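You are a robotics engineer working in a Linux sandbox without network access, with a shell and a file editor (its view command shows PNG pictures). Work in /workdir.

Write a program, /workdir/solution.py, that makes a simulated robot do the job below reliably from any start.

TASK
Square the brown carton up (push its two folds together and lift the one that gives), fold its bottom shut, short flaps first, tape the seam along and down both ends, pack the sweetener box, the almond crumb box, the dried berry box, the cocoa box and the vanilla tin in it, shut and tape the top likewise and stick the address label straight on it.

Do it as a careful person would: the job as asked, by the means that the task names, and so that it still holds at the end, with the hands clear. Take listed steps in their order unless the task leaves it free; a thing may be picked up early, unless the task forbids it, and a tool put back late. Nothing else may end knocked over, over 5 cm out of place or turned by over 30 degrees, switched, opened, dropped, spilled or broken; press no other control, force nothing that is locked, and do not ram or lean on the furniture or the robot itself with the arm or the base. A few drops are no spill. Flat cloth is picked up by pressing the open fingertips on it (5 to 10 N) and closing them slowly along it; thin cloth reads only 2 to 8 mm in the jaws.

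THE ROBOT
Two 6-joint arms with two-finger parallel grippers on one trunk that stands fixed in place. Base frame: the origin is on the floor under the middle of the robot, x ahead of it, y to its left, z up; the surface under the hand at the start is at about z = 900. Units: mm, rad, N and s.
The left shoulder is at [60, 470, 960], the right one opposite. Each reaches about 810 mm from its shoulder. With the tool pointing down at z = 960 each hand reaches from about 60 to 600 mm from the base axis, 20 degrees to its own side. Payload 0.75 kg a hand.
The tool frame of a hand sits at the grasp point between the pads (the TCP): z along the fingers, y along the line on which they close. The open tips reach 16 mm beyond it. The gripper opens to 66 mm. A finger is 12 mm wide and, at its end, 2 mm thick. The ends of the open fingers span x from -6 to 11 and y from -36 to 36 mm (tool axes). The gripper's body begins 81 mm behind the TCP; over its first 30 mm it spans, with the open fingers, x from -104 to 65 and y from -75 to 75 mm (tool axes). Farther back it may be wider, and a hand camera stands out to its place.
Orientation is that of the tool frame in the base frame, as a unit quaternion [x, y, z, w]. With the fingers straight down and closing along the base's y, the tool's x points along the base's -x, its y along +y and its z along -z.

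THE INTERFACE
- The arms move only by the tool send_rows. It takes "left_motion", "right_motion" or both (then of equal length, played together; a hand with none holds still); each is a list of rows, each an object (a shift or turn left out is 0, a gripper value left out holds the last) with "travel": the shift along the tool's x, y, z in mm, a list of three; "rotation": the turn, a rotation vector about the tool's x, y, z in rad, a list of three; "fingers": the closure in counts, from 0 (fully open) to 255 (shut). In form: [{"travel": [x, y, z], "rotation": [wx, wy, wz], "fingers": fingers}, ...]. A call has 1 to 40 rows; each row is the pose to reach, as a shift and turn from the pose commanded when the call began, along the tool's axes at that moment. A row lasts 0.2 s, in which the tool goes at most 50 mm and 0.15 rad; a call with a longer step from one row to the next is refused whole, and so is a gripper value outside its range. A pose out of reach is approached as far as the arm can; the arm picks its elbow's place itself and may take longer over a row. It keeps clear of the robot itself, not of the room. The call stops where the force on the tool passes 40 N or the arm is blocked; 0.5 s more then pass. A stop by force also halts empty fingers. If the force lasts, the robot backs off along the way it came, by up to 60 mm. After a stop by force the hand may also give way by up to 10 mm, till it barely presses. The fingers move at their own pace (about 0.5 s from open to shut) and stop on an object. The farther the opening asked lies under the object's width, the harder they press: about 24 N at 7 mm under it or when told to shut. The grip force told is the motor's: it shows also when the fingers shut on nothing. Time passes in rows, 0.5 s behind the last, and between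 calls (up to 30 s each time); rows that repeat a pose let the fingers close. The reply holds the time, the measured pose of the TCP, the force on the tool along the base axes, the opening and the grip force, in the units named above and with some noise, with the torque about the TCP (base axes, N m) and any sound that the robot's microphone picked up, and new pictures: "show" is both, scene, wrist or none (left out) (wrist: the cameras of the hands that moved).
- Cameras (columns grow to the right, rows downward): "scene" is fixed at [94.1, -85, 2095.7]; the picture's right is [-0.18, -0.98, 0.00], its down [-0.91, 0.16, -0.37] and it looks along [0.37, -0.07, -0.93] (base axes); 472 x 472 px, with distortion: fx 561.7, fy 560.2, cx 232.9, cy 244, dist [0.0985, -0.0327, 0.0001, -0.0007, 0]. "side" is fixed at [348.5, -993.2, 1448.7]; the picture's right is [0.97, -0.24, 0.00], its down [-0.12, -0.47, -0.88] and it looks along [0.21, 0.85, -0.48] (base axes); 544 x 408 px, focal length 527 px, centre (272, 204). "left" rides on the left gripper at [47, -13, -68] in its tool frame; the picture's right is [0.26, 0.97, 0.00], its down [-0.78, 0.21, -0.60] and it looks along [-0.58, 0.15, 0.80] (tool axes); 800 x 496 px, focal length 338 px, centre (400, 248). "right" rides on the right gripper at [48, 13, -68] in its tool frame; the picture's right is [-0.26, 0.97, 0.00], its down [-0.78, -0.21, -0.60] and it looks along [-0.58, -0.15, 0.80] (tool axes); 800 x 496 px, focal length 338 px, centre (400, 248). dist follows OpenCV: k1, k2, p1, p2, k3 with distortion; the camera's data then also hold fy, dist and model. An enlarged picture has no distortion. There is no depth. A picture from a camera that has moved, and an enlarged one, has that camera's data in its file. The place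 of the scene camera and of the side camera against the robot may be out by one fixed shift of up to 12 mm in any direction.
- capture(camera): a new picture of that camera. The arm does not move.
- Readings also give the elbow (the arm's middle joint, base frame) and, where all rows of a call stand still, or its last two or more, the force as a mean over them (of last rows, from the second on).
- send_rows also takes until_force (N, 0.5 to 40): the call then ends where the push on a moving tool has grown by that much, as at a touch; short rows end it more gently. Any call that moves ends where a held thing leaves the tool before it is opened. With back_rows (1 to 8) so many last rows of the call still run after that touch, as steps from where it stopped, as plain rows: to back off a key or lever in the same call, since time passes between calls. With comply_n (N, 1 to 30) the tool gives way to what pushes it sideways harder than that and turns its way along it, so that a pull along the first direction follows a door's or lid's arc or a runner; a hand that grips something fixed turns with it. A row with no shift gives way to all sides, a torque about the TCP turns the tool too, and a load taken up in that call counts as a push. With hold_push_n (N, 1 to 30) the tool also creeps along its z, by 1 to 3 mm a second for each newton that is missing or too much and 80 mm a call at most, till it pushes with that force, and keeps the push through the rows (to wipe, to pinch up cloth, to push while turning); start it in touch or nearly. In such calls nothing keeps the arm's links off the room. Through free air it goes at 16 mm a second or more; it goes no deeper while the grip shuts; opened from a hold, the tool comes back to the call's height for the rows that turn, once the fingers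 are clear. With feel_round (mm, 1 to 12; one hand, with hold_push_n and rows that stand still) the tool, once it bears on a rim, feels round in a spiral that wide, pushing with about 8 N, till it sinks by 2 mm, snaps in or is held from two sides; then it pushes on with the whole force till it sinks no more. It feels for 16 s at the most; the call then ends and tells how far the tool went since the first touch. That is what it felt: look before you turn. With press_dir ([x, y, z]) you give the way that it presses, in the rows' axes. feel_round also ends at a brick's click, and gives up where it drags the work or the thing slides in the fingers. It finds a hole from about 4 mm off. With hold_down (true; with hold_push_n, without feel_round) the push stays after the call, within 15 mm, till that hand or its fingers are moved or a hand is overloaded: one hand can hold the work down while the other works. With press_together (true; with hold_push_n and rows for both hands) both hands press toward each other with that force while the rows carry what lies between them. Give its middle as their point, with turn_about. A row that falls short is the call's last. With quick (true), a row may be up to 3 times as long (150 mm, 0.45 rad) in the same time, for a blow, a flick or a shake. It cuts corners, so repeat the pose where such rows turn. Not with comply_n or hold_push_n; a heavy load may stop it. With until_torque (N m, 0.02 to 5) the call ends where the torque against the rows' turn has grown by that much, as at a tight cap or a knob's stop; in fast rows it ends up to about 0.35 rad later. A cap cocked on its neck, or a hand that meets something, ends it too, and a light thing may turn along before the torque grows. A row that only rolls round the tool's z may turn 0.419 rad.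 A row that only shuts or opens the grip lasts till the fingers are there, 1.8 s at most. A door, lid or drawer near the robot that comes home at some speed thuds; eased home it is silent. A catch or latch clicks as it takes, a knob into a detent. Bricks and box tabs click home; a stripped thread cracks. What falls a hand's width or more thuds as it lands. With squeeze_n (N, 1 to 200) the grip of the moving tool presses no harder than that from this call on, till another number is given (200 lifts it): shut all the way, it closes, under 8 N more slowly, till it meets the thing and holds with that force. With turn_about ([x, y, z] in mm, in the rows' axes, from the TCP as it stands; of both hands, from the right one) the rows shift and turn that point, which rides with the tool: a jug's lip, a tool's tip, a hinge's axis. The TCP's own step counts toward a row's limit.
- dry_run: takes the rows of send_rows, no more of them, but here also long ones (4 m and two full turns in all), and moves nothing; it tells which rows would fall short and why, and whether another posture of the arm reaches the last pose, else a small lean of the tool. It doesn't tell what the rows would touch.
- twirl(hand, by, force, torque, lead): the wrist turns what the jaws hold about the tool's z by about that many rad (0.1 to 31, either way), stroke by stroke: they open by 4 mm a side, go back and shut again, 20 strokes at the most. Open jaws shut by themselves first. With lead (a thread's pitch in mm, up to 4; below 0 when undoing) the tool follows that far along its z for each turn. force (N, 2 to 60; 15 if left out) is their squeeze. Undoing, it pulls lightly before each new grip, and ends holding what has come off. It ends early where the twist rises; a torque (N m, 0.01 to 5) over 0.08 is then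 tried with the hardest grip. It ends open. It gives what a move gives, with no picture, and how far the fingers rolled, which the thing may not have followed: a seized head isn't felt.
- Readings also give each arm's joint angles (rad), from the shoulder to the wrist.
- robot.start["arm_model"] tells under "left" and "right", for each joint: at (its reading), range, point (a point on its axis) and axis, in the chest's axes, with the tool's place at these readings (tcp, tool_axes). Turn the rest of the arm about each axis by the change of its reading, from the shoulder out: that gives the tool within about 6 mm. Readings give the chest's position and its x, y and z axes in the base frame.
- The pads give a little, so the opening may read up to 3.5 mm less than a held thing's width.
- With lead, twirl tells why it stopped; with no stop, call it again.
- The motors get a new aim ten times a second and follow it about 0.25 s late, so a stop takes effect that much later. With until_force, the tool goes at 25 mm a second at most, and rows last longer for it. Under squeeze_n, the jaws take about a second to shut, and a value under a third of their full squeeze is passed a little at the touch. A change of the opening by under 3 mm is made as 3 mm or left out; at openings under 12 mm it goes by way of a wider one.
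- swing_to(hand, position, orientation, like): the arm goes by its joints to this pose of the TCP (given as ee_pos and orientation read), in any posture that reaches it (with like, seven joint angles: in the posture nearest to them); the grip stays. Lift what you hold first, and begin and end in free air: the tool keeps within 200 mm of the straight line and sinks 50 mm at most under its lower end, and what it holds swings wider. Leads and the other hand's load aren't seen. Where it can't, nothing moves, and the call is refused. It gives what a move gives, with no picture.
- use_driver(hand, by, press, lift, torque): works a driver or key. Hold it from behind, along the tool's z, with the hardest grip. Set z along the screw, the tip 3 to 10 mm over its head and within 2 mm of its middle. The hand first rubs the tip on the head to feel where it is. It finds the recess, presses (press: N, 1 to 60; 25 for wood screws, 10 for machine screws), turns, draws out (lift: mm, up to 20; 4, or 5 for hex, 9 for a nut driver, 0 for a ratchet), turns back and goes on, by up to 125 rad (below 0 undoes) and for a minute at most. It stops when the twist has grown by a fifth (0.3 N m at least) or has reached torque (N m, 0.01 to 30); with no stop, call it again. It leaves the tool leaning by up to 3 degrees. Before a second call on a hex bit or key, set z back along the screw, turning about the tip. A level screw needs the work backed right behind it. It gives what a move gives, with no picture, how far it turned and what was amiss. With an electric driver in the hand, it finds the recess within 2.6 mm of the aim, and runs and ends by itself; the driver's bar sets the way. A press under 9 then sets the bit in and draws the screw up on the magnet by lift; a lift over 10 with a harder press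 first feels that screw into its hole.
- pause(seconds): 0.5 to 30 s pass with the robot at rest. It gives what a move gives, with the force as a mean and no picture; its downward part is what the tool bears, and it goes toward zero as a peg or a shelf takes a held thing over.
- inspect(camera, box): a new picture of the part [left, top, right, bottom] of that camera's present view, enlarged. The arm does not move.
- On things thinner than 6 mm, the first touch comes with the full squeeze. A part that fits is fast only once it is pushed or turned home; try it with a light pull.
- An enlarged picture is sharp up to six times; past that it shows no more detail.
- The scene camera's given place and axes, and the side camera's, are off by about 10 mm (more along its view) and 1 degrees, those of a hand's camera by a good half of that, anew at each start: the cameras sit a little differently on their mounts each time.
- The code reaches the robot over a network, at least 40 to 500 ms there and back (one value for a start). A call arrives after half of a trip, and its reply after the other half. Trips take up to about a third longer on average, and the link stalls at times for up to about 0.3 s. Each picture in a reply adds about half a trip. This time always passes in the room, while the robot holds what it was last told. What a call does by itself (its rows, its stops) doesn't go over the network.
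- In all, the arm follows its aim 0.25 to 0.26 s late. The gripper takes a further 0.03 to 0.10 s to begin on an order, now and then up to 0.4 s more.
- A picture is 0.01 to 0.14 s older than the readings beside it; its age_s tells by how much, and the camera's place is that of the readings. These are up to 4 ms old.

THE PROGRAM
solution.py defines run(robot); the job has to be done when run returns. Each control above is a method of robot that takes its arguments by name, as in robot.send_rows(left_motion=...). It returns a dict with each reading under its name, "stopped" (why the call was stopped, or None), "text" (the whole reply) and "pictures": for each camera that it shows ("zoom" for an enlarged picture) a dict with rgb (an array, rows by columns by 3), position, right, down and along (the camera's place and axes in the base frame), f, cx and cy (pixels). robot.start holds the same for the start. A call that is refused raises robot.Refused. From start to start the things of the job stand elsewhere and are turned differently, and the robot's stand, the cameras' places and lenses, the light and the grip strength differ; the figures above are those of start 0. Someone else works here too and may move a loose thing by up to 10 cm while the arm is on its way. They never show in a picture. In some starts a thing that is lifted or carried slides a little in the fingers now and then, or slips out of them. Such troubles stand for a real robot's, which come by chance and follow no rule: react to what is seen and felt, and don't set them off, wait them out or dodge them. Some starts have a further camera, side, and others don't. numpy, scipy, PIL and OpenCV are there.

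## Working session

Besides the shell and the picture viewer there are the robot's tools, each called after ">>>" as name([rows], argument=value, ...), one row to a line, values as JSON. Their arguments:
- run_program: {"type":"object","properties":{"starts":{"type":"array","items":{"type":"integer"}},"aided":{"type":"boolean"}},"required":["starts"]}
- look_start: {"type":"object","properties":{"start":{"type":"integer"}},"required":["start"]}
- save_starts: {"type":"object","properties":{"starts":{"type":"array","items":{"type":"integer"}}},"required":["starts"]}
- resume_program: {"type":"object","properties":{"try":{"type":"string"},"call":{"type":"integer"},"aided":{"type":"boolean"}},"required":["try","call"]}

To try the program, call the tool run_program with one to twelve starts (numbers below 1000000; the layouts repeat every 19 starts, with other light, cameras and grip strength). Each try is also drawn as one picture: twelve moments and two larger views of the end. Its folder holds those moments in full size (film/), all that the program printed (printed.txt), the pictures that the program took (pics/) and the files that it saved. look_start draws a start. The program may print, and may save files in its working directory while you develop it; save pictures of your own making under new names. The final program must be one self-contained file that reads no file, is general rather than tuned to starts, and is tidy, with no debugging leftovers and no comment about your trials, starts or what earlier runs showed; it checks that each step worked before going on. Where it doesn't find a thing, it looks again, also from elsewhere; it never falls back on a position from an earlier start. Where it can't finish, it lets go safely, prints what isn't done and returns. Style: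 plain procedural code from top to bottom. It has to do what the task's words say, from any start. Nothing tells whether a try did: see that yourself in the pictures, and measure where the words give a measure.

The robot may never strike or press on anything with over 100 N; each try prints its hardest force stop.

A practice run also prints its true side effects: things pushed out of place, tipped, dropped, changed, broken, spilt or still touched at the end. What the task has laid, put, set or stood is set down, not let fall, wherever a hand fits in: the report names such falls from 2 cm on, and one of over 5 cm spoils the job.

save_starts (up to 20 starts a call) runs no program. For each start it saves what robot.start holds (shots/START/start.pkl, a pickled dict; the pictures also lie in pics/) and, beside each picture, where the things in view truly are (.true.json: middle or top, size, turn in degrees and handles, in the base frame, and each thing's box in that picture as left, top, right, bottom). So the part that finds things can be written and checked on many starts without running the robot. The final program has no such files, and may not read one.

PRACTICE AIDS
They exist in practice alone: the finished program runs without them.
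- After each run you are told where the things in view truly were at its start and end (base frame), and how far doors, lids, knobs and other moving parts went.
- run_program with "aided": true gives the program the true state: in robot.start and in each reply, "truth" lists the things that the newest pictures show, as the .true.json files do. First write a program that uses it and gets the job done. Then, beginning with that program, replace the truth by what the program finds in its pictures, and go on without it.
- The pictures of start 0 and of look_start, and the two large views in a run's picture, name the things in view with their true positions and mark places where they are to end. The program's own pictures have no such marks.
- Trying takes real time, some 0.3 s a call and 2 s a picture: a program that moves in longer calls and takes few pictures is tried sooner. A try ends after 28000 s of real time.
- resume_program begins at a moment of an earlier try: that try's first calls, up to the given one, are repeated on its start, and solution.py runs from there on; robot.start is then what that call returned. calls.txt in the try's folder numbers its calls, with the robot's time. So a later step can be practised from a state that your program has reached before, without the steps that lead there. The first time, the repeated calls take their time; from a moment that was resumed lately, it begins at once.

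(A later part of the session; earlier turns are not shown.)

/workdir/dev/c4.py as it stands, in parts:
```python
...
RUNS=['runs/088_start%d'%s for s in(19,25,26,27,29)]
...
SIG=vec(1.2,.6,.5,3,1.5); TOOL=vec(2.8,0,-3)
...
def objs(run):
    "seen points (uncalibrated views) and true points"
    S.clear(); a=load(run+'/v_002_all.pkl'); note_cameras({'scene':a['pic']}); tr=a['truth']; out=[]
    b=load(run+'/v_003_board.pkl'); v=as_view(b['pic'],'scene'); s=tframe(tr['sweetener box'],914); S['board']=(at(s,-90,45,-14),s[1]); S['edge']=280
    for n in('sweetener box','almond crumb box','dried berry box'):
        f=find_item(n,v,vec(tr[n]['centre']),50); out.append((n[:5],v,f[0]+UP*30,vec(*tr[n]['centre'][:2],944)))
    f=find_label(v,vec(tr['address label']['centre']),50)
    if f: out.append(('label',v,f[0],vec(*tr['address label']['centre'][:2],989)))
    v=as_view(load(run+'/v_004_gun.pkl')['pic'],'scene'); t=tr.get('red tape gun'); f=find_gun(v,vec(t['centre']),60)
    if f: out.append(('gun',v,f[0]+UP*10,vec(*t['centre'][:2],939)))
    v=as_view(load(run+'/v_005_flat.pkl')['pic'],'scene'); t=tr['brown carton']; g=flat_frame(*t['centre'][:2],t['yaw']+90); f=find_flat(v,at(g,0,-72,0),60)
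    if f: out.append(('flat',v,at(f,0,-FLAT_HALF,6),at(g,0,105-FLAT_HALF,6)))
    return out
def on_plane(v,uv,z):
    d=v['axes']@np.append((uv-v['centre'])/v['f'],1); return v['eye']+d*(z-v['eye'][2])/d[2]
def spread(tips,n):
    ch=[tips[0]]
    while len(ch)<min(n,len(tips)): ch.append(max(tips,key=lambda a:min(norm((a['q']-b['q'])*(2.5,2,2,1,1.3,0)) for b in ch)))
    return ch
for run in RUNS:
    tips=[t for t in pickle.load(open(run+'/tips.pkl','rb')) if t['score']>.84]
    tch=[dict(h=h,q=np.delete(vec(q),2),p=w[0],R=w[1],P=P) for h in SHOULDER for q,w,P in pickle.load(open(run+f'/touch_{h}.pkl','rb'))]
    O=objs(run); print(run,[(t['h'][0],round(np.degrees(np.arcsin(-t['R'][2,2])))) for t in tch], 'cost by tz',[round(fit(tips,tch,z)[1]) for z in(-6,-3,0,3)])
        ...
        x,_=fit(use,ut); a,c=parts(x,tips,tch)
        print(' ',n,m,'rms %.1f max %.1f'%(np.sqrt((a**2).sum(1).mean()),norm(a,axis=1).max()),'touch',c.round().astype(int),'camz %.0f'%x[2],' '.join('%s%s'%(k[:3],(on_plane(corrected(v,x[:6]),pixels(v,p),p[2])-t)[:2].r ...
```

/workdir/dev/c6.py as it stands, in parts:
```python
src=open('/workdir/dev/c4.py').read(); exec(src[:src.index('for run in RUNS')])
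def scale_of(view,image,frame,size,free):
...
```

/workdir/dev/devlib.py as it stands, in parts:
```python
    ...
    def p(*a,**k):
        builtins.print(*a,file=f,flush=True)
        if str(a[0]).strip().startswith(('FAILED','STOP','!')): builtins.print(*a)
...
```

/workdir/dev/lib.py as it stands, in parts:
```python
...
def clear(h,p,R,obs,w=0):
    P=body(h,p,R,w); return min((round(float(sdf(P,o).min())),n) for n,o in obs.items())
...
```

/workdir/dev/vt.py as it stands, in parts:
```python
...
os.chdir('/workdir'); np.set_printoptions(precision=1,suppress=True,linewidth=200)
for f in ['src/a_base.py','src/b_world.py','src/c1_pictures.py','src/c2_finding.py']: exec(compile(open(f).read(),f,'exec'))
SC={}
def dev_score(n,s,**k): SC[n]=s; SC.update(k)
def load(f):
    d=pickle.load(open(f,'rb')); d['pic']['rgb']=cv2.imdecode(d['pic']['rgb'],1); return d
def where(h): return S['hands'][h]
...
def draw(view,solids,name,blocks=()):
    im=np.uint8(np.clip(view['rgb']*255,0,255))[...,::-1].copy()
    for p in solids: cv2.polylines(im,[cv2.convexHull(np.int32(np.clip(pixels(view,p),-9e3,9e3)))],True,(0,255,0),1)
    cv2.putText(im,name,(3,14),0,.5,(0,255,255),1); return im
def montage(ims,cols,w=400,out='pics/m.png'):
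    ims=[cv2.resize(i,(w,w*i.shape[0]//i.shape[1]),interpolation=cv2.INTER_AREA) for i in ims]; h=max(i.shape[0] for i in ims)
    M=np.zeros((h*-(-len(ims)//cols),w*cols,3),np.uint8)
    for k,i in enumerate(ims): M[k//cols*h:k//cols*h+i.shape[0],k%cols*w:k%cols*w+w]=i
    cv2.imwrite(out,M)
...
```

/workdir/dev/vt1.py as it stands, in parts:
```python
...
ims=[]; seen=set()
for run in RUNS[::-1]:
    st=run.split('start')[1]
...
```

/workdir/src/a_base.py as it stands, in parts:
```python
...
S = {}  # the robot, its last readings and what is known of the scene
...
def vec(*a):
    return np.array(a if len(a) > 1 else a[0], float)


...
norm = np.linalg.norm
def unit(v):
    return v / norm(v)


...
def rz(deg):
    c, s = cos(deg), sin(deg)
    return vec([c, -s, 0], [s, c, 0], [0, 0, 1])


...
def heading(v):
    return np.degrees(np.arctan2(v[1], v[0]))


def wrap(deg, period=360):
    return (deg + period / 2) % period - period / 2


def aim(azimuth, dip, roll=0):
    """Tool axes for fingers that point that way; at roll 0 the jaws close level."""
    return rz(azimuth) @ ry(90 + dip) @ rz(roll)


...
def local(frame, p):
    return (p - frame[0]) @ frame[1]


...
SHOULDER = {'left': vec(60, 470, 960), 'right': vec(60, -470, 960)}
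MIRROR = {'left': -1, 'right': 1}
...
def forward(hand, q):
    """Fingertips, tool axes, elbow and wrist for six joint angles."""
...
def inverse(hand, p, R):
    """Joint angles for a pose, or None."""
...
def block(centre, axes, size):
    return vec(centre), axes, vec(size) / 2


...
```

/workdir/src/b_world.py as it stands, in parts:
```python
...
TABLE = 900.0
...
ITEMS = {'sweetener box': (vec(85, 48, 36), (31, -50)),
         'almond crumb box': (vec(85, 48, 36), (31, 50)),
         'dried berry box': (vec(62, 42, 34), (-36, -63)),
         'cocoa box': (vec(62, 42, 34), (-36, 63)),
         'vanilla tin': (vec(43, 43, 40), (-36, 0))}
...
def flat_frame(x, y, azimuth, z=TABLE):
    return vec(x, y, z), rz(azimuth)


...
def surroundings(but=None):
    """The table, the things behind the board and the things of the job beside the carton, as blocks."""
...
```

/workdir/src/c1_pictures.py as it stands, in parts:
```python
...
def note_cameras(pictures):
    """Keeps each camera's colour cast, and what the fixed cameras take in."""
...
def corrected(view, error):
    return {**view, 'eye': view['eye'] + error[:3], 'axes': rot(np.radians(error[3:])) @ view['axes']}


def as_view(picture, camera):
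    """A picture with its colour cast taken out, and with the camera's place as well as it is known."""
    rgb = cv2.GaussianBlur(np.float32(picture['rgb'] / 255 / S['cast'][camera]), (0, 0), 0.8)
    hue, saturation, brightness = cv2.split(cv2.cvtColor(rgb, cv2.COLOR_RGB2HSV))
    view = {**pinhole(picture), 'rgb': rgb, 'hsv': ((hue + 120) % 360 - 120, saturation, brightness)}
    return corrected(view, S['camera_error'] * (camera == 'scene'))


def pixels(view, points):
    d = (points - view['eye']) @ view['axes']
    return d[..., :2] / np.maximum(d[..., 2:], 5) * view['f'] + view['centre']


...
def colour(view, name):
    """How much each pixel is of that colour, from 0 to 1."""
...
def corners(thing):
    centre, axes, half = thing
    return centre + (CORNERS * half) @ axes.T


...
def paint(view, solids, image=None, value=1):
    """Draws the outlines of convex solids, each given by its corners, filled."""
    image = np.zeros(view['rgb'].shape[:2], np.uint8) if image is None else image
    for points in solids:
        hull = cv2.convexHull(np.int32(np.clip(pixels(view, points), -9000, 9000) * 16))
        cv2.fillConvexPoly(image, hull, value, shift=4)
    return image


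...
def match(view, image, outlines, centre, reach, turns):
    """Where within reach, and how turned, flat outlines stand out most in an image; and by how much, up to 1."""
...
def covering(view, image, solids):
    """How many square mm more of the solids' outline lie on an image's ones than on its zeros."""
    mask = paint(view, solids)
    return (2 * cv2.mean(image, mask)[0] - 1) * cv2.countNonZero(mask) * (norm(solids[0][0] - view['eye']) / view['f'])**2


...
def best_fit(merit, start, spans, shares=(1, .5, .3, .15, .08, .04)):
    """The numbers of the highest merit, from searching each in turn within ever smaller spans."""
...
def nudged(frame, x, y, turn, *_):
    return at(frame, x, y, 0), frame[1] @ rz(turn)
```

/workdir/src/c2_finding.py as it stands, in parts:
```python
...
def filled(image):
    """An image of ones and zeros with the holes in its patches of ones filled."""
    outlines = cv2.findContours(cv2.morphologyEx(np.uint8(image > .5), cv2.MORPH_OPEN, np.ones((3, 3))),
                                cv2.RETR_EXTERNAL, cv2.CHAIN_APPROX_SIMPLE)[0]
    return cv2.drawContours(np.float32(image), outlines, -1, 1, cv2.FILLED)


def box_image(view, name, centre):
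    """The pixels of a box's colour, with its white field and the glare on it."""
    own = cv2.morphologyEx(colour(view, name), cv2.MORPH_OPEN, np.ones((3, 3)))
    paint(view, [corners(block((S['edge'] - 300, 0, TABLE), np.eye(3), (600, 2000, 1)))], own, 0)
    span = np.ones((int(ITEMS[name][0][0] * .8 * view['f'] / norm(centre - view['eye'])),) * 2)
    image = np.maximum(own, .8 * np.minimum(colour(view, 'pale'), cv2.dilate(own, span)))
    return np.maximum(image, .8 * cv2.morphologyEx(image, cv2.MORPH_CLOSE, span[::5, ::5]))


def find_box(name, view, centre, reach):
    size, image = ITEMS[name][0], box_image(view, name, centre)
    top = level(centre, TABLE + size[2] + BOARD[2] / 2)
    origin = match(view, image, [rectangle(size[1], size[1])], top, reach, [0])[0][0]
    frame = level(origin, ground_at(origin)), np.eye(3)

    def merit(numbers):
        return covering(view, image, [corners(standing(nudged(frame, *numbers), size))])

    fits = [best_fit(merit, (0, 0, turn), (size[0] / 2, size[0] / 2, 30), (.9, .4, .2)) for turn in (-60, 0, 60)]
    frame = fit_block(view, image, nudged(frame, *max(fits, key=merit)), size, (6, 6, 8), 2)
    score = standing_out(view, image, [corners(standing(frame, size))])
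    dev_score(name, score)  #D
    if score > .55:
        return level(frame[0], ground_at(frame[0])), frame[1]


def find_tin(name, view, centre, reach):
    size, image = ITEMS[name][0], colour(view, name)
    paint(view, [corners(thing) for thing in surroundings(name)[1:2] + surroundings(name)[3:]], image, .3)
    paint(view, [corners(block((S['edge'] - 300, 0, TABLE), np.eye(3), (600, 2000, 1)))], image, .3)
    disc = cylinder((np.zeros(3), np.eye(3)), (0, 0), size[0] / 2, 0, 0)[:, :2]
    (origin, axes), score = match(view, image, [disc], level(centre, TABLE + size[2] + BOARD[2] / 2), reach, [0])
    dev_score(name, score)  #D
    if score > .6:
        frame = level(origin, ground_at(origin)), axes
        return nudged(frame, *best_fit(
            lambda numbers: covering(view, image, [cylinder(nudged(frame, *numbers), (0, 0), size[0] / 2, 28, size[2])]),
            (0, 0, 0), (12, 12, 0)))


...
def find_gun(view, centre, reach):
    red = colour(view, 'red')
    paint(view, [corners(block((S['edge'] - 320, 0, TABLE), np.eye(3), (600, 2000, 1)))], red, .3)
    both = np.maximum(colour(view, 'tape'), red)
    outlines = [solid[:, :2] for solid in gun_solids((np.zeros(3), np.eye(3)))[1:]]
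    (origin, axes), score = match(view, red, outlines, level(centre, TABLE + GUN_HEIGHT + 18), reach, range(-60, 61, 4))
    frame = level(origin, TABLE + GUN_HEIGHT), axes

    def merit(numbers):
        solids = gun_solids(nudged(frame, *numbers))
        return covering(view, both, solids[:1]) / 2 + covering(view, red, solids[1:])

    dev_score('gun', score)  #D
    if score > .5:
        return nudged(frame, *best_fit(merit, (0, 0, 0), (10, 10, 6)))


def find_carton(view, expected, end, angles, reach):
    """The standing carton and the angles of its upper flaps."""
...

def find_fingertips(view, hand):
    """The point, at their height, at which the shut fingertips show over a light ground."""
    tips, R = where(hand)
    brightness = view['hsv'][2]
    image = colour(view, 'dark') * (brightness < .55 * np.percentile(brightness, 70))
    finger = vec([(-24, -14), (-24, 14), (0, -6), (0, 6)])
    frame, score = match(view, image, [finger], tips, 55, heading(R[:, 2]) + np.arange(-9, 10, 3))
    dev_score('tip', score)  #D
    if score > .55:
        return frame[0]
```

View /workdir/pics/m.png

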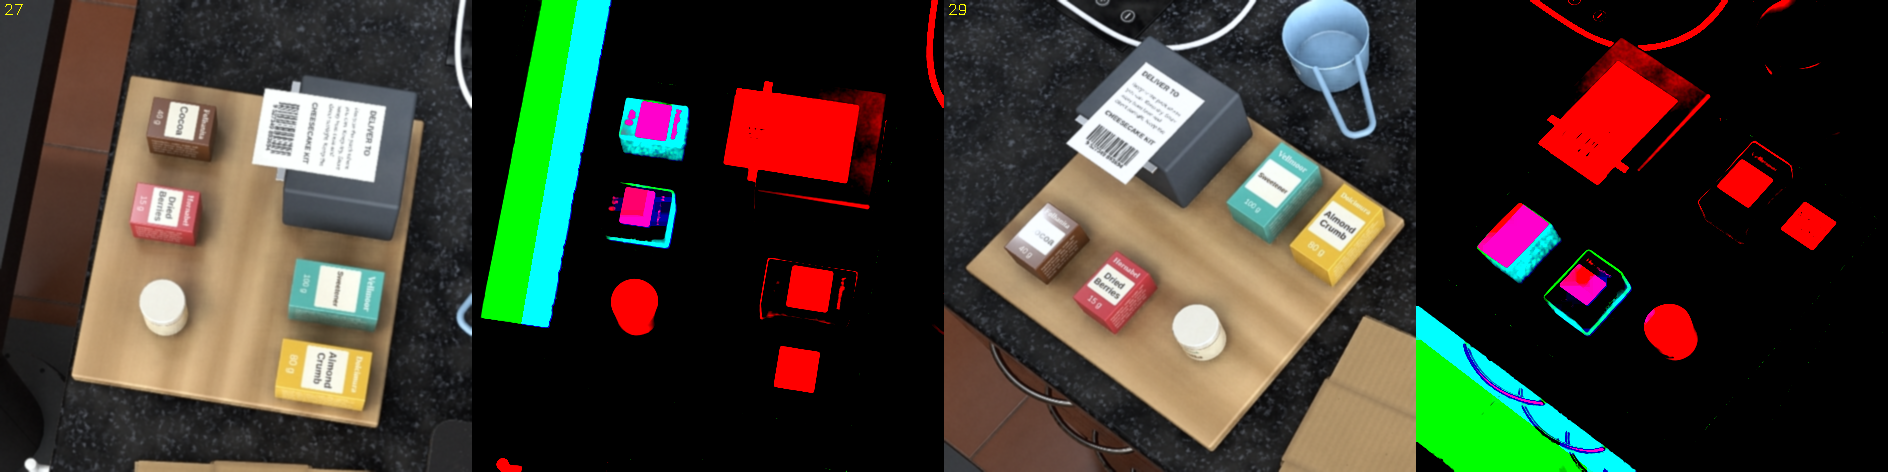

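```bash
cd /workdir; python3 - <<'E'
s=open('src/c2_finding.py').read()
a=s.index('def box_image'); b=s.index('def find_box')
s=s[:a]+'''def on_counter(view, image, value=0):
    """An image with the floor in front of the counter painted over."""
    return paint(view, [corners(block((S['edge'] - 310, 0, TABLE), np.eye(3), (600, 2000, 1)))], image, value)


def box_image(view, name, centre):
    """The patches of a box's colour that aren't too large for it, with its white field and the glare on it."""
    length = int(ITEMS[name][0][0] * view['f'] / norm(centre - view['eye']))
    own = on_counter(view, cv2.morphologyEx(colour(view, name), cv2.MORPH_OPEN, np.ones((3, 3))))
    _, patches, sizes, _ = cv2.connectedComponentsWithStats(np.uint8(own > .3))
    own *= (sizes[:, 2:4].max(1) < 2.5 * length)[patches]
    image = np.maximum(own, .8 * np.minimum(colour(view, 'pale'), cv2.dilate(own, np.ones((length * 4 // 5,) * 2))))
    return np.maximum(image, .8 * cv2.morphologyEx(image, cv2.MORPH_CLOSE, np.ones((length // 6,) * 2)))


'''+s[b:]
s=s.replace("""    size, image = ITEMS[name][0], colour(view, name)
    paint(view, [corners(thing) for thing in surroundings(name)[1:2] + surroundings(name)[3:]], image, .3)
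    paint(view, [corners(block((S['edge'] - 300, 0, TABLE), np.eye(3), (600, 2000, 1)))], image, .3)
""","""    size, image = ITEMS[name][0], on_counter(view, colour(view, name), .3)
    paint(view, [corners(thing) for thing in surroundings(name)[3:]], image, .3)
""").replace("""    red = colour(view, 'red')
    paint(view, [corners(block((S['edge'] - 320, 0, TABLE), np.eye(3), (600, 2000, 1)))], red, .3)
""","""    red = on_counter(view, colour(view, 'red'), .3)
""")
open('src/c2_finding.py','w').write(s)
E
python3 dev/vt1.py | cut -c1-200 | head -3
cat > dev/c9.py <<'E'
src=open('/workdir/dev/c4.py').read(); exec(src[:src.index('for run in RUNS')].replace("S['edge']=280","S['edge']=260"))
DOWN={h:[inverse(h,SHOULDER[h]+rz(MIRROR[h]*a)@vec(r,0,0),aim(0,90)) for a,r in((0,300),(50,300),(0,520),(50,520))] for h in SHOULDER}
def tp(h,q,e): 
    p0,R0=forward(h,q)[:2]; p1,R1=forward(h,q+np.radians(np.append(e[:5],0)))[:2]; return p1-p0+e[5:8],R1@R0.T
def parts(x,tips,tch):
    par={'left':x[6:14],'right':x[14:]}; a=[];c=[]
    for t in tips:
        v=corrected(t['view'],x[:6]); d,M=tp(t['h'],t['q'],par[t['h']]); p=t['p']+d+M@t['R']@TOOL
        a.append((pixels(v,p)-t['uv'])*norm(p-v['eye'])/v['f'])
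    for t in tch:
        d,M=tp(t['h'],t['q'],par[t['h']]); R=M@t['R']; p=t['p']+d+R@vec(2.5,0,0); c.append(p[2]-6*abs(R[2,0])-2*abs(R[2,1])-t['P'][2])
    return vec(a),vec(c),vec([tp(h,q,par[h])[0] for h in SHOULDER for q in DOWN[h]])
def fit(tips,tch,base,down):
    def res(x):
        a,c,d=parts(x,tips,tch); return np.concatenate([a.ravel()/1.2,c/1.2,d.ravel()/down,x[:6]/(8,8,13,.8,.8,.6),x[6:]/np.tile(np.append(SIG,[base]*3),2)])
    r=least_squares(res,np.zeros(22),loss='soft_l1',f_scale=2); return r.x,r.cost
for run in RUNS:
    tips=[t for t in pickle.load(open(run+'/tips.pkl','rb')) if t['score']>.84]
    tch=[dict(h=h,q=np.delete(vec(q),2),p=w[0],R=w[1],P=P) for h in SHOULDER for q,w,P in pickle.load(open(run+f'/touch_{h}.pkl','rb'))]
    O=objs(run); print(run)
    for n,m,base,down in((14,9,.01,99),(14,9,5,99),(14,9,5,8),(8,1,.01,99),(8,1,5,99),(8,1,5,8),(8,1,.01,8),(8,0,5,8)):
        use=sum((spread([t for t in tips if t['h']==h],n) for h in SHOULDER),[]); ut=sum(([t for t in tch if t['h']==h][:m] for h in SHOULDER),[])
        x,_=fit(use,ut,base,down); a,c,d=parts(x,tips,tch)
        print(' %2d %d %.0f %2d'%(n,m,base,down),'rms %.1f max %.1f'%(np.sqrt((a**2).sum(1).mean()),norm(a,axis=1).max()),'touch',c.round().astype(int),'camz %.0f'%x[2],'down %.1f'%np.sqrt((d**2).mean()),' '.join('%s%s'%(k[:3],(on_plane(corrected(v,x[:6]),pixels(v,p),p[2])-t)[:2].round().astype(int)) for k,v,p,t in O[1:]),x[11:14] if n>9 else '',x[19:] if n>9 else '')
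E
python3 dev/c9.py
```

```text
29  | 0.81   0   2 -0.3 | 0.85   0   3  0.2 | 0.77   2   1 -1.1 | 0.68   1  -0 -5.4 | 0.72   2   1  0.0 | gun 0.91   4   9  0.5 1.1s
27  | 0.81  -2  -1 -0.6 | 0.90  -3  -1 -0.5 | 0.70  -3   1  1.2 | 0.77  -1   1  0.0 | 0.76  -4   1  1.0 | gun 0.90 -11  -2 -0.8 1.1s
26  | 0.81  -1   2  0.4 | 0.79  -2   4  0.0 | 0.64   2   4  4.2 | 0.70   2   3 -0.5 | 0.76  -2   2  0.0 | gun 0.89 -13  15 -1.2 1.3s
runs/088_start19
 14 9 0 99 rms 1.7 max 4.2 touch [ 0  0  2 -1 -1  0] camz -1 down 2.7 alm[ 1 -2] dri[ 0 -1] lab[ 1 -2] gun[-2  1] fla[ 0 -3] [0. 0. 0.] [-0. -0. -0.]
 14 9 5 99 rms 1.7 max 4.3 touch [ 0  0  2 -1 -1  0] camz -0 down 3.4 alm[-2 -1] dri[-2  0] lab[-1 -1] gun[-5  2] fla[-4 -2] [-0.3  2.9  0.2] [-3.1  1.7 -0.7]
 14 9 5  8 rms 1.7 max 4.2 touch [ 0  0  2 -1 -1  0] camz -1 down 2.2 alm[ 1 -1] dri[1 0] lab[ 1 -1] gun[-2  2] fla[-1 -2] [ 2.   2.6 -0.9] [-0.3  1.5 -1. ]
  8 1 0 99 rms 2.0 max 5.5 touch [ 0 -1  2 -2 -1  1] camz 1 down 3.2 alm[ 3 -1] dri[ 1 -1] lab[ 2 -1] gun[ 3 -2] fla[ 3 -4]  
  8 1 5 99 rms 2.0 max 5.6 touch [ 0 -1  2 -1 -1  1] camz 2 down 3.7 alm[ 1 -1] dri[ 0 -1] lab[ 0 -1] gun[-1 -3] fla[ 0 -5]  
  8 1 5  8 rms 2.0 max 5.4 touch [ 0 -1  2 -1 -1  1] camz 1 down 2.4 alm[ 3 -1] dri[ 2 -1] lab[ 2 -1] gun[ 2 -2] fla[ 2 -4]  
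  8 1 0  8 rms 2.0 max 5.5 touch [ 0 -1  2 -1 -1  1] camz 1 down 2.7 alm[ 3 -1] dri[ 1 -1] lab[ 2 -1] gun[ 3 -2] fla[ 3 -4]  
  8 0 5  8 rms 2.0 max 5.4 touch [ 0  0  2 -1 -1  1] camz 1 down 2.3 alm[ 3 -1] dri[ 2 -1] lab[ 2 -1] gun[ 2 -2] fla[ 2 -4]  
runs/088_start25
 14 9 0 99 rms 2.7 max 5.3 touch [-2  1  0  7  0 -1  1 -1  0] camz 10 down 5.1 alm[0 5] dri[-1  4] lab[-1  5] gun[2 7] fla[1 2] [ 0. -0. -0.] [-0.  0. -0.]
 14 9 5 99 rms 1.8 max 4.4 touch [-3  1 -1  7  0 -1  2 -1  0] camz 7 down 4.8 alm[4 4] dri[4 3] lab[3 3] gun[5 6] fla[5 1] [ 1.8 -4.2 -1.2] [-2.4  5.7 -1.6]
 14 9 5  8 rms 1.8 max 4.4 touch [-3  1  0  7  0 -1  2 -1  0] camz 7 down 3.6 alm[2 0] dri[2 0] lab[ 2 -1] gun[2 3] fla[ 3 -2] [ 1.1 -6.4 -1.2] [-5.4  3.4 -1.2]
  8 1 0 99 rms 2.7 max 5.0 touch [ 2  6  5 12  0 -2  1 -2 -2] camz 14 down 4.7 alm[0 4] dri[-1  4] lab[-1  4] gun[2 4] fla[1 0]  
  8 1 5 99 rms 1.9 max 4.5 touch [ 0  4  3 11  0 -2  1 -2 -1] camz 9 down 4.4 alm[4 2] dri[4 2] lab[3 2] gun[5 3] fla[ 5 -1]  
  8 1 5  8 rms 1.9 max 4.5 touch [ 0  5  3 11  0 -1  1 -1 -1] camz 9 down 3.4 alm[ 2 -1] dri[ 2 -1] lab[ 2 -1] gun[2 1] fla[ 3 -3]  
  8 1 0  8 rms 2.8 max 5.0 touch [ 1  5  5 11  0 -2  1 -2 -2] camz 14 down 4.3 alm[0 4] dri[-1  4] lab[-1  4] gun[2 4] fla[1 0]  
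  8 0 5  8 rms 1.9 max 4.5 touch [ 2  7  6 13  2  0  3  0  0] camz 10 down 3.1 alm[3 0] dri[2 0] lab[2 0] gun[3 0] fla[ 3 -4]  
runs/088_start26
 14 9 0 99 rms 1.6 max 4.2 touch [1 1 1 0 0 0] camz 26 down 4.0 alm[ 0 -4] dri[ 3 -3] lab[ 1 -5] gun[-2 -1] fla[ 1 -7] [ 0. -0. -0.] [ 0.  0. -0.]
 14 9 5 99 rms 1.2 max 2.6 touch [0 0 0 0 0 0] camz 23 down 5.2 alm[ 7 -2] dri[11  1] lab[11 -2] gun[-1  3] fla[ 6 -3] [ 0.4 -2.6  0.5] [ 2.7  6.  -7. ]
 14 9 5  8 rms 1.3 max 2.6 touch [0 0 0 0 0 0] camz 23 down 2.8 alm[2 0] dri[5 2] lab[ 5 -1] gun[-4  4] fla[ 1 -2] [-3.6 -0.9 -0.4] [-1.2  5.8 -6.6]
  8 1 0 99 rms 1.7 max 3.6 touch [1 1 2 0 0 1] camz 26 down 3.9 alm[ 1 -5] dri[ 3 -4] lab[ 2 -6] gun[-1 -3] fla[ 2 -8]  
  8 1 5 99 rms 1.4 max 2.7 touch [ 0  0  1 -1  0  0] camz 25 down 5.0 alm[ 7 -4] dri[10 -1] lab[10 -4] gun[0 0] fla[ 6 -6]  
  8 1 5  8 rms 1.5 max 2.8 touch [0 0 1 0 0 0] camz 25 down 2.6 alm[ 2 -2] dri[5 1] lab[ 4 -2] gun[-3  2] fla[ 2 -3]  
  8 1 0  8 rms 1.7 max 3.8 touch [1 1 2 0 1 1] camz 26 down 3.3 alm[ 0 -4] dri[ 3 -3] lab[ 1 -5] gun[-1 -2] fla[ 2 -7]  
  8 0 5  8 rms 1.4 max 2.7 touch [3 3 4 2 3 3] camz 27 down 2.3 alm[ 3 -1] dri[6 1] lab[ 5 -1] gun[-2  1] fla[ 2 -4]  
runs/088_start27
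 14 9 0 99 rms 1.5 max 3.7 touch [-1  0  1 -1  0  0] camz -7 down 2.6 alm[ 2 -1] dri[ 2 -2] lab[ 3 -2] gun[1 0] fla[ 1 -2] [0. 0. 0.] [ 0. -0.  0.]
 14 9 5 99 rms 1.5 max 3.6 touch [-1  0  1 -1  0  0] camz -6 down 2.4 alm[ 3 -2] dri[ 3 -3] lab[ 3 -3] gun[ 2 -1] fla[ 2 -2] [2.9 1.4 0. ] [ 0.8 -1.1  0.2]
 14 9 5  8 rms 1.5 max 3.6 touch [-1  0  1 -1  0  0] camz -6 down 2.0 alm[ 2 -3] dri[ 2 -4] lab[ 3 -4] gun[ 1 -2] fla[ 1 -4] [2.9 0.5 0.5] [-0.2 -2.   0.4]
  8 1 0 99 rms 1.7 max 3.7 touch [0 1 1 0 0 0] camz -9 down 2.7 alm[ 0 -2] dri[ 0 -2] lab[ 1 -3] gun[-3  1] fla[-2 -1]  
  8 1 5 99 rms 1.7 max 3.7 touch [0 1 1 0 0 0] camz -9 down 2.2 alm[ 1 -2] dri[ 1 -2] lab[ 2 -3] gun[-2  1] fla[-1 -2]  
  8 1 5  8 rms 1.7 max 3.6 touch [0 1 1 0 1 0] camz -9 down 1.8 alm[ 1 -3] dri[ 1 -3] lab[ 2 -4] gun[-3 -1] fla[-2 -3]  
  8 1 0  8 rms 1.7 max 3.8 touch [0 1 1 0 1 0] camz -9 down 2.4 alm[ 0 -2] dri[ 0 -2] lab[ 1 -3] gun[-3  1] fla[-2 -2]  
  8 0 5  8 rms 1.7 max 3.7 touch [2 3 3 2 2 2] camz -7 down 1.5 alm[ 1 -3] dri[ 1 -3] lab[ 2 -4] gun[-3 -1] fla[-2 -3]  
runs/088_start29
 14 9 0 99 rms 2.1 max 3.5 touch [-1  1  2  0  0  0  0  0 -1] camz 2 down 3.8 alm[-6  0] dri[-4  0] lab[-5 -1] gun[-5  5] fla[-4  3] [-0.  0. -0.] [ 0. -0. -0.]
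 14 9 5 99 rms 1.8 max 3.1 touch [-2  0  1  0  1  1  0  0 -1] camz 3 down 4.4 alm[-6  4] dri[-6  3] lab[-7  3] gun[-3  8] fla[-3  5] [ 1.3  4.1 -3. ] [ 3.2 -1.5 -2.6]
 14 9 5  8 rms 1.8 max 3.1 touch [-2  0  1  0  1  1  0  0 -1] camz 3 down 2.7 alm[-4  0] dri[-3 -1] lab[-4 -1] gun[-3  4] fla[-2  1] [ 4.3  1.6 -3.4] [ 3.4 -3.7 -2.7]
  8 1 0 99 rms 2.2 max 5.0 touch [1 2 3 0 1 0 0 1 0] camz -3 down 3.5 alm[-6  2] dri[-4  1] lab[-6  0] gun[-5  9] fla[-3  5]  
  8 1 5 99 rms 2.0 max 4.7 touch [0 2 4 0 1 1 0 1 0] camz -3 down 3.5 alm[-6  5] dri[-5  3] lab[-7  3] gun[-2 11] fla[-2  7]  
  8 1 5  8 rms 2.0 max 4.7 touch [0 3 4 1 1 1 0 1 0] camz -3 down 2.1 alm[-5  1] dri[-3  0] lab[-5  0] gun[-2  8] fla[-1  4]  
  8 1 0  8 rms 2.2 max 5.0 touch [1 2 3 1 1 1 0 1 0] camz -3 down 3.2 alm[-6  1] dri[-4  1] lab[-5  0] gun[-5  9] fla[-3  4]  
  8 0 5  8 rms 2.0 max 4.6 touch [2 5 6 5 5 5 4 4 3] camz 0 down 2.0 alm[-4  2] dri[-3  2] lab[-4  1] gun[-2  7] fla[-1  4]  
```

```bash
cd /workdir; python3 - <<'E'
s=open('src/c2_finding.py').read()
a=s.index('def find_fingertips')
s=s[:a]+'''def find_fingertips(view, hand):
    """The point, at their height, at which the shut fingertips show over a light ground."""
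    (tips, R), (_, saturation, brightness) = where(hand), view['hsv']
    ground = np.percentile(brightness, 75)
    image = filled((saturation < .26) & (brightness < .9 * ground) | (brightness < .3 * ground))
    fingers = tips + vec([(x * (6 + .34 * back), y * (2 + .36 * back), -back)
                          for back in (0, 40) for x in (-1, 1) for y in (-1, 1)]) @ R.T
    rays = fingers - view['eye']
    outline = view['eye'] + rays * (tips[2] - view['eye'][2]) / rays[:, 2:] - tips
    frame, score = match(view, image, [outline[:, :2]], tips, 65, range(-8, 9, 2))
    dev_score('tip', score, outline=frame[0] + outline @ frame[1].T)  #D
    if score > .45:
        return frame[0]
'''
open('src/c2_finding.py','w').write(s)
E
cat > dev/c10.py <<'E'
exec(open('/workdir/dev/vt.py').read())
for s in(19,25,26,27,29):
    run='runs/088_start%d'%s; S.clear(); a=load(run+'/v_002_all.pkl'); note_cameras({'scene':a['pic']}); ims=[]; old=pickle.load(open(run+'/tips.pkl','rb')); o=[]; fe=[]
    for f,t in zip(sorted(glob.glob(run+'/v_*_tip.pkl')),old):
        d=load(f); S['hands']=d['hands']; v=as_view(d['pic'],'scene'); h=d['hand']; q=find_fingertips(v,h); fe.append(norm(forward(h,t['q'])[0]-t['p']))
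        ims.append(draw(v,[SC['outline']],'%.2f'%SC['tip']))
        if q is not None:
            e=(pixels(v,q)-t['uv'])*norm(q-v['eye'])/v['f']; dd=unit(pixels(v,t['p'])-pixels(v,t['p']-t['R'][:,2]))
            o.append((SC['tip'],e@dd,norm(e)))
    o=vec(o); print(s,len(o),'score min %.2f'%o[:,0].min(),'along %.1f'%o[:,1].mean(),'diff',np.sort(o[:,2])[-4:],'fk err %.1f'%max(fe))
montage(ims,7,200)
E
python3 dev/c10.py
```

```text
19 28 score min 0.50 along -1.2 diff [2.8 3.3 4.  4.2] fk err 1.5
25 28 score min 0.51 along -1.5 diff [2.5 2.6 2.9 2.9] fk err 1.3
26 28 score min 0.56 along -1.0 diff [2.  2.  2.3 2.5] fk err 1.3
27 28 score min 0.48 along -1.4 diff [2.4 2.4 3.1 4. ] fk err 1.6
29 28 score min 0.47 along -1.1 diff [2.9 3.  3.  4.5] fk err 1.5
```

```bash
cd /workdir; for d in runs/*; do n=$(ls $d/v_*_carton.pkl 2>/dev/null | wc -l); m=$(ls $d/v_*_roller.pkl 2>/dev/null | wc -l); w=$(ls $d/v_*_wrist.pkl 2>/dev/null | wc -l); [ $((n+m+w)) -gt 0 ] && echo -n "${d#runs/}:$n,$m,$w "; done; echo; cat dev/vt3.py; python3 - <<'E'
import pickle,glob
d=pickle.load(open(sorted(glob.glob('runs/076*/v_*_carton.pkl'))[-1],'rb')); print(d['end'],d['angles'],d['state']['carton'][0]); print([ (n,t.get('now')) for n,t in d['truth'].items() if 'carton' in n])
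E
```

```text
063_start0:8,1,1 063_start1:5,0,0 063_start10:8,1,1 063_start6:8,0,0 064_start0:8,1,2 064_start1:7,1,1 064_start10:8,1,1 064_start15:7,1,1 064_start6:5,0,0 065_start0:6,1,1 065_start10:6,1,2 065_start15:6,1,1 065_start6:6,1,1 065_start7:6,1,1 066_start15:1,0,0 067_start15:2,0,0 068_start15:2,0,0 069_start15:2,0,0 070_start15:1,0,0 071_start15:3,1,1 072_start15:5,3,1 073_start15:6,2,1 077_start15:1,0,0 080_start19:14,2,1 080_start25:14,2,1 080_start26:7,0,0 080_start27:9,2,1 080_start29:9,2,1 080_start33:10,0,0 081_start19:2,0,0 082_start19:2,0,0 083_start19:11,0,4 084_start19:5,0,0 085_start19:16,0,11 086_start19:13,2,3 087_start25:0,0,1 087_start29:0,0,1 087_start33:0,0,1 
exec(open('/workdir/dev/vt.py').read())
CAM=pickle.load(open('dev/cam_true.pkl','rb')); ims=[]
for run in ('runs/065_start6','runs/080_start25','runs/080_start29'):
    a=load(run+'/v_002_all.pkl'); note_cameras({'scene':a['pic']}); S['camera_error']=CAM[run[9:]]
    fs=sorted(glob.glob(run+'/v_*_tip.pkl'))
    for f in (fs[1],fs[2],fs[3],fs[-2],fs[-1]):
        d=load(f); S['hands']=d['hands']; v=as_view(d['pic'],'scene'); h=d['hand']; q=find_fingertips(v,h); p,R=where(h)
        P=p+hand_points(h,0)[:,:3]@R.T; im=draw(v,[P[:72],P[72:116]],f[9:])
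        if q is not None: cv2.circle(im,tuple(np.int32(pixels(v,q))),4,(0,0,255),-1)
        ims.append(im)
montage(ims,5,320)Traceback (most recent call last):
  File "<stdin>", line 2, in <module>
IndexError: list index out of range
```

```bash
cd /workdir; python3 - <<'E'
s=open('src/c2_finding.py').read()
a=s.index('def find_fingertips')
s=s[:a]+'''def find_fingertips(view, hand):
    """The point, at their height, at which the shut fingertips show over a light ground."""
    (tips, R), (_, saturation, brightness) = where(hand), view['hsv']
    ground = np.percentile(brightness, 75)
    image = filled((saturation < .26) & (brightness < .9 * ground) | (brightness < .3 * ground))

    def fingers(frame, margin=0):
        return frame[0] + vec([(x * (6 + .34 * back + margin), y * (2 + .36 * back + margin), -back)
                               for back in (-margin, 36) for x in (-1, 1) for y in (-1, 1)]) @ (frame[1] @ R).T

    def merit(numbers):
        return 2 * covering(view, image, [fingers(nudged(rough, *numbers))]) - covering(view, image, [fingers(nudged(rough, *numbers), 7)])

    rays = fingers((tips, np.eye(3))) - view['eye']
    outline = view['eye'] + rays * (tips[2] - view['eye'][2]) / rays[:, 2:] - tips
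    rough, score = match(view, image, [outline[:, :2]], tips, 65, range(-8, 9, 4))
    dev_score('tip', score, outline=rough[0] + outline @ rough[1].T)  #D
    if score > .42:
        return nudged(rough, *best_fit(merit, (0, 0, 0), (5, 5, 6), (1, .4, .3, .2, .1)))[0]
'''
s=s.replace('''def on_counter(view, image, value=0):
    """An image with the floor in front of the counter painted over."""
    return paint(view, [corners(block((S['edge'] - 310, 0, TABLE), np.eye(3), (600, 2000, 1)))], image, value)
''','''def on_counter(view, image, value=0):
    """An image with the floor in front of the counter painted over."""
    lines, columns = np.indices(image.shape)
    normal = np.cross(vec(S['edge'] - 10, 0, TABLE) - view['eye'], Y) @ view['axes']
    side = normal[0] * (columns - view['centre'][0]) + normal[1] * (lines - view['centre'][1]) + normal[2] * view['f']
    return np.float32(np.where(side > 0, image, value))
''')
open('src/c2_finding.py','w').write(s)
s=open('src/c1_pictures.py').read()
s=s.replace('''    for points in solids:
        hull = cv2.convexHull(np.int32(np.clip(pixels(view, points), -9000, 9000) * 16))
        cv2.fillConvexPoly(image, hull, value, shift=4)
''','''    for points in solids:
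        if ((points - view['eye']) @ view['axes'][:, 2]).min() > 10:
            cv2.fillConvexPoly(image, cv2.convexHull(np.int32(pixels(view, points) * 16)), value, shift=4)
''')
open('src/c1_pictures.py','w').write(s)
E
python3 dev/c10.py; python3 dev/vt1.py | head -3
cat > dev/vt4.py <<'E'
exec(open('/workdir/dev/vt.py').read())
CAM=pickle.load(open('dev/cam_true.pkl','rb'))
def setup(run):
    st=run[9:]; base=[r for r in RUNS if r[9:]==st][0]; S.clear(); a=load(base+'/v_002_all.pkl'); note_cameras({'scene':a['pic']}); S['camera_error']=CAM[st]
    S['cast']['left']=S['cast']['right']=vec(1.03,1,.97)
def state(d):
    for k in ITEMS: S.pop(k,None)
    S.update(d['state']); S['edge']=330 if S['board'][0][0]>500 else 280
def true_frame(d):
    t=d['truth']['brown carton']; f=vec(t['centre'])*[1,1,0]; a=wrap(t['yaw']+90,180)
    ref=vec(d['now']['brown carton inside top']['centre']) if 'brown carton inside top' in d['now'] else d['state']['carton'][0]
    o=min((f+s*73.5*rz(a)[:,0] for s in(1,-1)),key=lambda o:norm((o-ref)[:2])); return flat_frame(*o[:2],a)
def true_angles(d):
    e=d['end']; g=lambda w:d['truth'].get(f'brown carton {w} {e} flap',{}).get('now',np.nan)
    return vec(g('back'),g('left'),g('front'),g('right')) if e=='bottom' else vec(g('front'),g('left'),g('back'),g('right'))
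if __name__=='__main__' and len(sys.argv)>1:
    ims=[]; bad=[]; E=[]
    for run in sorted(r for a in sys.argv[1:] for r in glob.glob('runs/'+a+'*')):
        fs=sorted(glob.glob(run+'/v_*_carton.pkl'))
        if not fs: continue
        setup(run)
        for f in fs:
            d=load(f); state(d); v=as_view(d['pic'],'scene'); t=true_frame(d); ta=true_angles(d); a=d['angles'] or (90,90); t0=time.time()
            r=find_carton(v,d['state']['carton'],d['end'],vec(a[1],a[0],a[1],a[0]),60); n=SC['numbers']; g=nudged(d['state']['carton'],*n)
            e=local(t,g[0]); y=wrap(heading(g[1][:,0])-heading(t[1][:,0])); da=n[4:]-ta; E.append((*e[:2],y,*da,SC['carton']))
            im=draw(v,[corners(b) for b in SC['blocks']],f[5:8]+f[14:23]+' %.2f'%SC['carton'])
            if r is None or norm(e[:2])>7 or abs(y)>4 or np.nanmax(np.abs(da[::2]))>12:
                bad.append(im); print(f[5:],d['end'],a,'%.2f'%SC['carton'],'pos',e[:2].round(),'yaw %.1f sh %.1f'%(y,n[3]),'true',ta.round(),'seen',n[4:].round(),'%.1fs'%(time.time()-t0))
    E=vec(E); print(len(E),'median',np.nanmedian(E,0),'mad',np.nanmedian(np.abs(E-np.nanmedian(E,0)),0),'bad',len(bad))
    if bad: montage(bad[:24],6,310)
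E
python3 dev/vt4.py 080 085 086
```

```text
19 28 score min 0.51 along -0.3 diff [1.4 2.3 2.9 3.2] fk err 1.5
25 28 score min 0.53 along 0.4 diff [  1.7   1.8   2.2 110.2] fk err 1.3
26 28 score min 0.57 along -0.3 diff [1.5 1.5 1.8 2.1] fk err 1.3
27 28 score min 0.48 along -0.4 diff [1.8 1.9 2.  3.7] fk err 1.6
29 28 score min 0.46 along 0.6 diff [ 2.1  2.1  2.5 85.5] fk err 1.5
29  | 0.81   0   2 -0.3 | 0.85   0   3  0.2 | 0.77   2   1 -1.1 | 0.68   1  -0 -5.4 | 0.72   2   1  0.0 | gun 0.91   4   9  0.5 1.1s
27  | 0.81  -2  -1 -0.6 | 0.90  -3  -1 -0.5 | 0.70  -3   1  1.2 | 0.77  -1   1  0.0 | 0.76  -4   1  1.0 | gun 0.90 -11  -2 -0.8 1.1s
26  | 0.81  -1   2  0.4 | 0.79  -2   4  0.0 | 0.64   2   4  4.2 | 0.70   2   3 -0.5 | 0.76  -2   2  0.0 | gun 0.89 -13  15 -1.2 1.0s
080_start25/v_086_carton.pkl bottom (0, 0) 0.99 pos [ 8. -3.] yaw 1.5 sh -1.3 true [-1. -1.  1.  0.] seen [-1.  2.  2. -3.] 0.9s
080_start25/v_097_carton.pkl bottom (0, 0) 0.99 pos [ 8. -9.] yaw 0.3 sh -4.8 true [-1. 25.  1.  0.] seen [-4. 27.  1. -1.] 0.8s
080_start25/v_111_carton.pkl bottom (25, 0) 0.99 pos [  7. -10.] yaw -0.0 sh -5.3 true [-3. 25. -0. 26.] seen [-6. 27.  1. 25.] 0.7s
080_start25/v_129_carton.pkl bottom (70, 0) 0.99 pos [ 6. -5.] yaw 0.1 sh -1.3 true [-5. 53. -1. 90.] seen [-10.  58.   0.  93.] 0.7s
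080_start25/v_143_carton.pkl bottom (90, 0) 0.99 pos [ 6. -6.] yaw 0.1 sh -1.9 true [-5. 93. -1. 90.] seen [-10.  58.   0.  94.] 0.7s
080_start25/v_153_carton.pkl bottom (90, 0) 0.94 pos [ 5. -8.] yaw 0.1 sh -1.6 true [ 2. 91. 52. 90.] seen [ 0. 78. 55. 93.] 0.6s
080_start25/v_163_carton.pkl bottom (90, 53) 0.98 pos [ 7. -3.] yaw 0.9 sh -1.0 true [52. 91. 52. 90.] seen [52. 78. 53. 92.] 0.8s
080_start25/v_171_carton.pkl bottom (90, 53) 0.99 pos [ 6. -7.] yaw -0.2 sh -2.5 true [52. 91. 52. 90.] seen [52. 79. 54. 93.] 0.7s
080_start25/v_296_carton.pkl bottom (90, 90) 0.98 pos [ 6. -8.] yaw 0.2 sh -2.8 true [90. 91. 90. 90.] seen [94. 90. 94. 90.] 0.9s
080_start25/v_301_carton.pkl bottom (90, 90) 0.98 pos [ 6. -8.] yaw 0.2 sh -3.1 true [90. 91. 90. 90.] seen [94. 90. 94. 90.] 0.6s
080_start26/v_104_carton.pkl bottom (0, 0) 0.91 pos [ 8. -4.] yaw -0.9 sh -0.4 true [-5.  1.  1. -0.] seen [-7.  1.  2. -2.] 0.7s
080_start26/v_116_carton.pkl bottom (0, 0) 0.95 pos [ 6. -6.] yaw -0.1 sh -2.7 true [-5. 25.  1. -0.] seen [-8. 26.  3. -1.] 0.6s
080_start26/v_130_carton.pkl bottom (25, 0) 0.94 pos [ 6. -9.] yaw -0.8 sh -4.1 true [-5. 25.  1. 25.] seen [-8. 26.  2. 24.] 0.7s
080_start26/v_171_carton.pkl bottom (90, 0) 0.98 pos [ 4. -7.] yaw -0.4 sh -1.4 true [ 2. 91. 52. 90.] seen [-2. 82. 59. 94.] 0.8s
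080_start26/v_181_carton.pkl bottom (90, 53) 0.93 pos [ 6. -6.] yaw -0.2 sh -1.9 true [52. 91. 52. 90.] seen [52. 73. 53. 89.] 0.9s
080_start27/v_077_carton.pkl bottom (0, 0) 0.96 pos [9. 5.] yaw -0.1 sh 3.7 true [-5.  1.  1.  0.] seen [-9. -5.  0.  4.] 0.7s
080_start27/v_089_carton.pkl bottom (0, 0) 0.98 pos [12.  1.] yaw -0.2 sh 0.3 true [-5. 24.  1.  0.] seen [-7. 12. -2.  5.] 0.7s
080_start27/v_101_carton.pkl bottom (25, 0) 0.99 pos [9. 6.] yaw -0.6 sh -0.8 true [-5. 24.  1. 25.] seen [-10.  19.   0. -19.] 0.7s
080_start27/v_117_carton.pkl bottom (70, 0) 0.91 pos [8. 9.] yaw -0.2 sh 0.8 true [-5. 59.  1. 87.] seen [-10.  58.   0.  78.] 0.6s
080_start27/v_131_carton.pkl bottom (90, 0) 0.91 pos [6. 6.] yaw -0.4 sh -2.0 true [-5. 88.  1. 86.] seen [-11.  92.   2.  80.] 0.8s
080_start27/v_141_carton.pkl bottom (90, 0) 0.89 pos [13.  1.] yaw -0.7 sh 3.4 true [ 2. 89. 52. 87.] seen [ 2. 92.  2. 81.] 0.8s
080_start27/v_151_carton.pkl bottom (90, 53) 0.93 pos [9. 1.] yaw 0.7 sh -1.8 true [25. 89. 52. 88.] seen [20. 91. 55. 85.] 0.8s
080_start27/v_159_carton.pkl bottom (90, 53) 0.86 pos [7. 4.] yaw 0.3 sh -0.3 true [25. 89. 52. 88.] seen [22. 93. 53. 85.] 0.8s
080_start27/v_310_carton.pkl bottom (90, 90) 0.78 pos [7. 6.] yaw 0.4 sh -2.5 true [18. 89. 53. 87.] seen [95. 89. 55. 86.] 0.7s
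080_start29/v_073_carton.pkl bottom (0, 0) 0.94 pos [ 24. -14.] yaw -0.4 sh -8.7 true [-7. -0.  1.  0.] seen [ -4.  -5. -36.  -3.] 0.7s
080_start29/v_087_carton.pkl bottom (0, 0) 0.94 pos [27. -5.] yaw 0.6 sh -1.1 true [-7. 25.  1.  0.] seen [ -2.   4. -51.   0.] 0.7s
080_start29/v_101_carton.pkl bottom (25, 0) 0.96 pos [15. -6.] yaw -0.2 sh -1.9 true [-7. 25.  1. 25.] seen [-14.   5. -36.  25.] 0.6s
080_start29/v_119_carton.pkl bottom (70, 0) 0.85 pos [ 2. -3.] yaw 0.6 sh -1.6 true [-7. 60. -2. 92.] seen [-25.  58.  11.  86.] 0.6s
080_start29/v_133_carton.pkl bottom (90, 0) 0.88 pos [16. -2.] yaw 0.9 sh -2.7 true [-7. 88. -1. 92.] seen [-13.  85. -37.  89.] 0.7s
080_start29/v_143_carton.pkl bottom (90, 0) 0.89 pos [12. -5.] yaw -0.2 sh -1.1 true [ 2. 89. 51. 92.] seen [ -6.  85. -36.  88.] 0.7s
080_start29/v_153_carton.pkl bottom (90, 53) 0.68 pos [14. -7.] yaw -0.3 sh -2.0 true [21. 89. 50. 92.] seen [16. 90. 59. 89.] 0.7s
080_start29/v_162_carton.pkl bottom (90, 53) 0.61 pos [13. -4.] yaw -0.1 sh -0.8 true [21. 89. 50. 92.] seen [15. 90. 63. 88.] 0.7s
080_start29/v_288_carton.pkl bottom (90, 90) 0.72 pos [9. 3.] yaw -0.0 sh 1.2 true [36. 87. 53. 92.] seen [84. 78. 62. 90.] 0.7s
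080_start33/v_068_carton.pkl bottom (0, 0) 0.99 pos [  0. -10.] yaw 0.0 sh -7.2 true [-7.  0.  1.  0.] seen [-8. -2.  2.  2.] 0.7s
080_start33/v_132_carton.pkl bottom (90, 0) 0.94 pos [12. -2.] yaw -0.0 sh -1.9 true [ 2. 92. 52. 94.] seen [10. 90.  4. 92.] 0.7s
086_start19/v_654_carton.pkl top (90, 52) 0.41 pos [11.  4.] yaw -63.8 sh 0.4 true [-43.  78. -32.  76.] seen [-11.  82.  44.  89.] 0.6s
92 median [ 3.7 -3.2 -0.1 -2.6 -0.9  1.1 -0.3  1. ] mad [2.2 0.9 0.3 1.5 2.  1.3 1.8 0. ] bad 36
```

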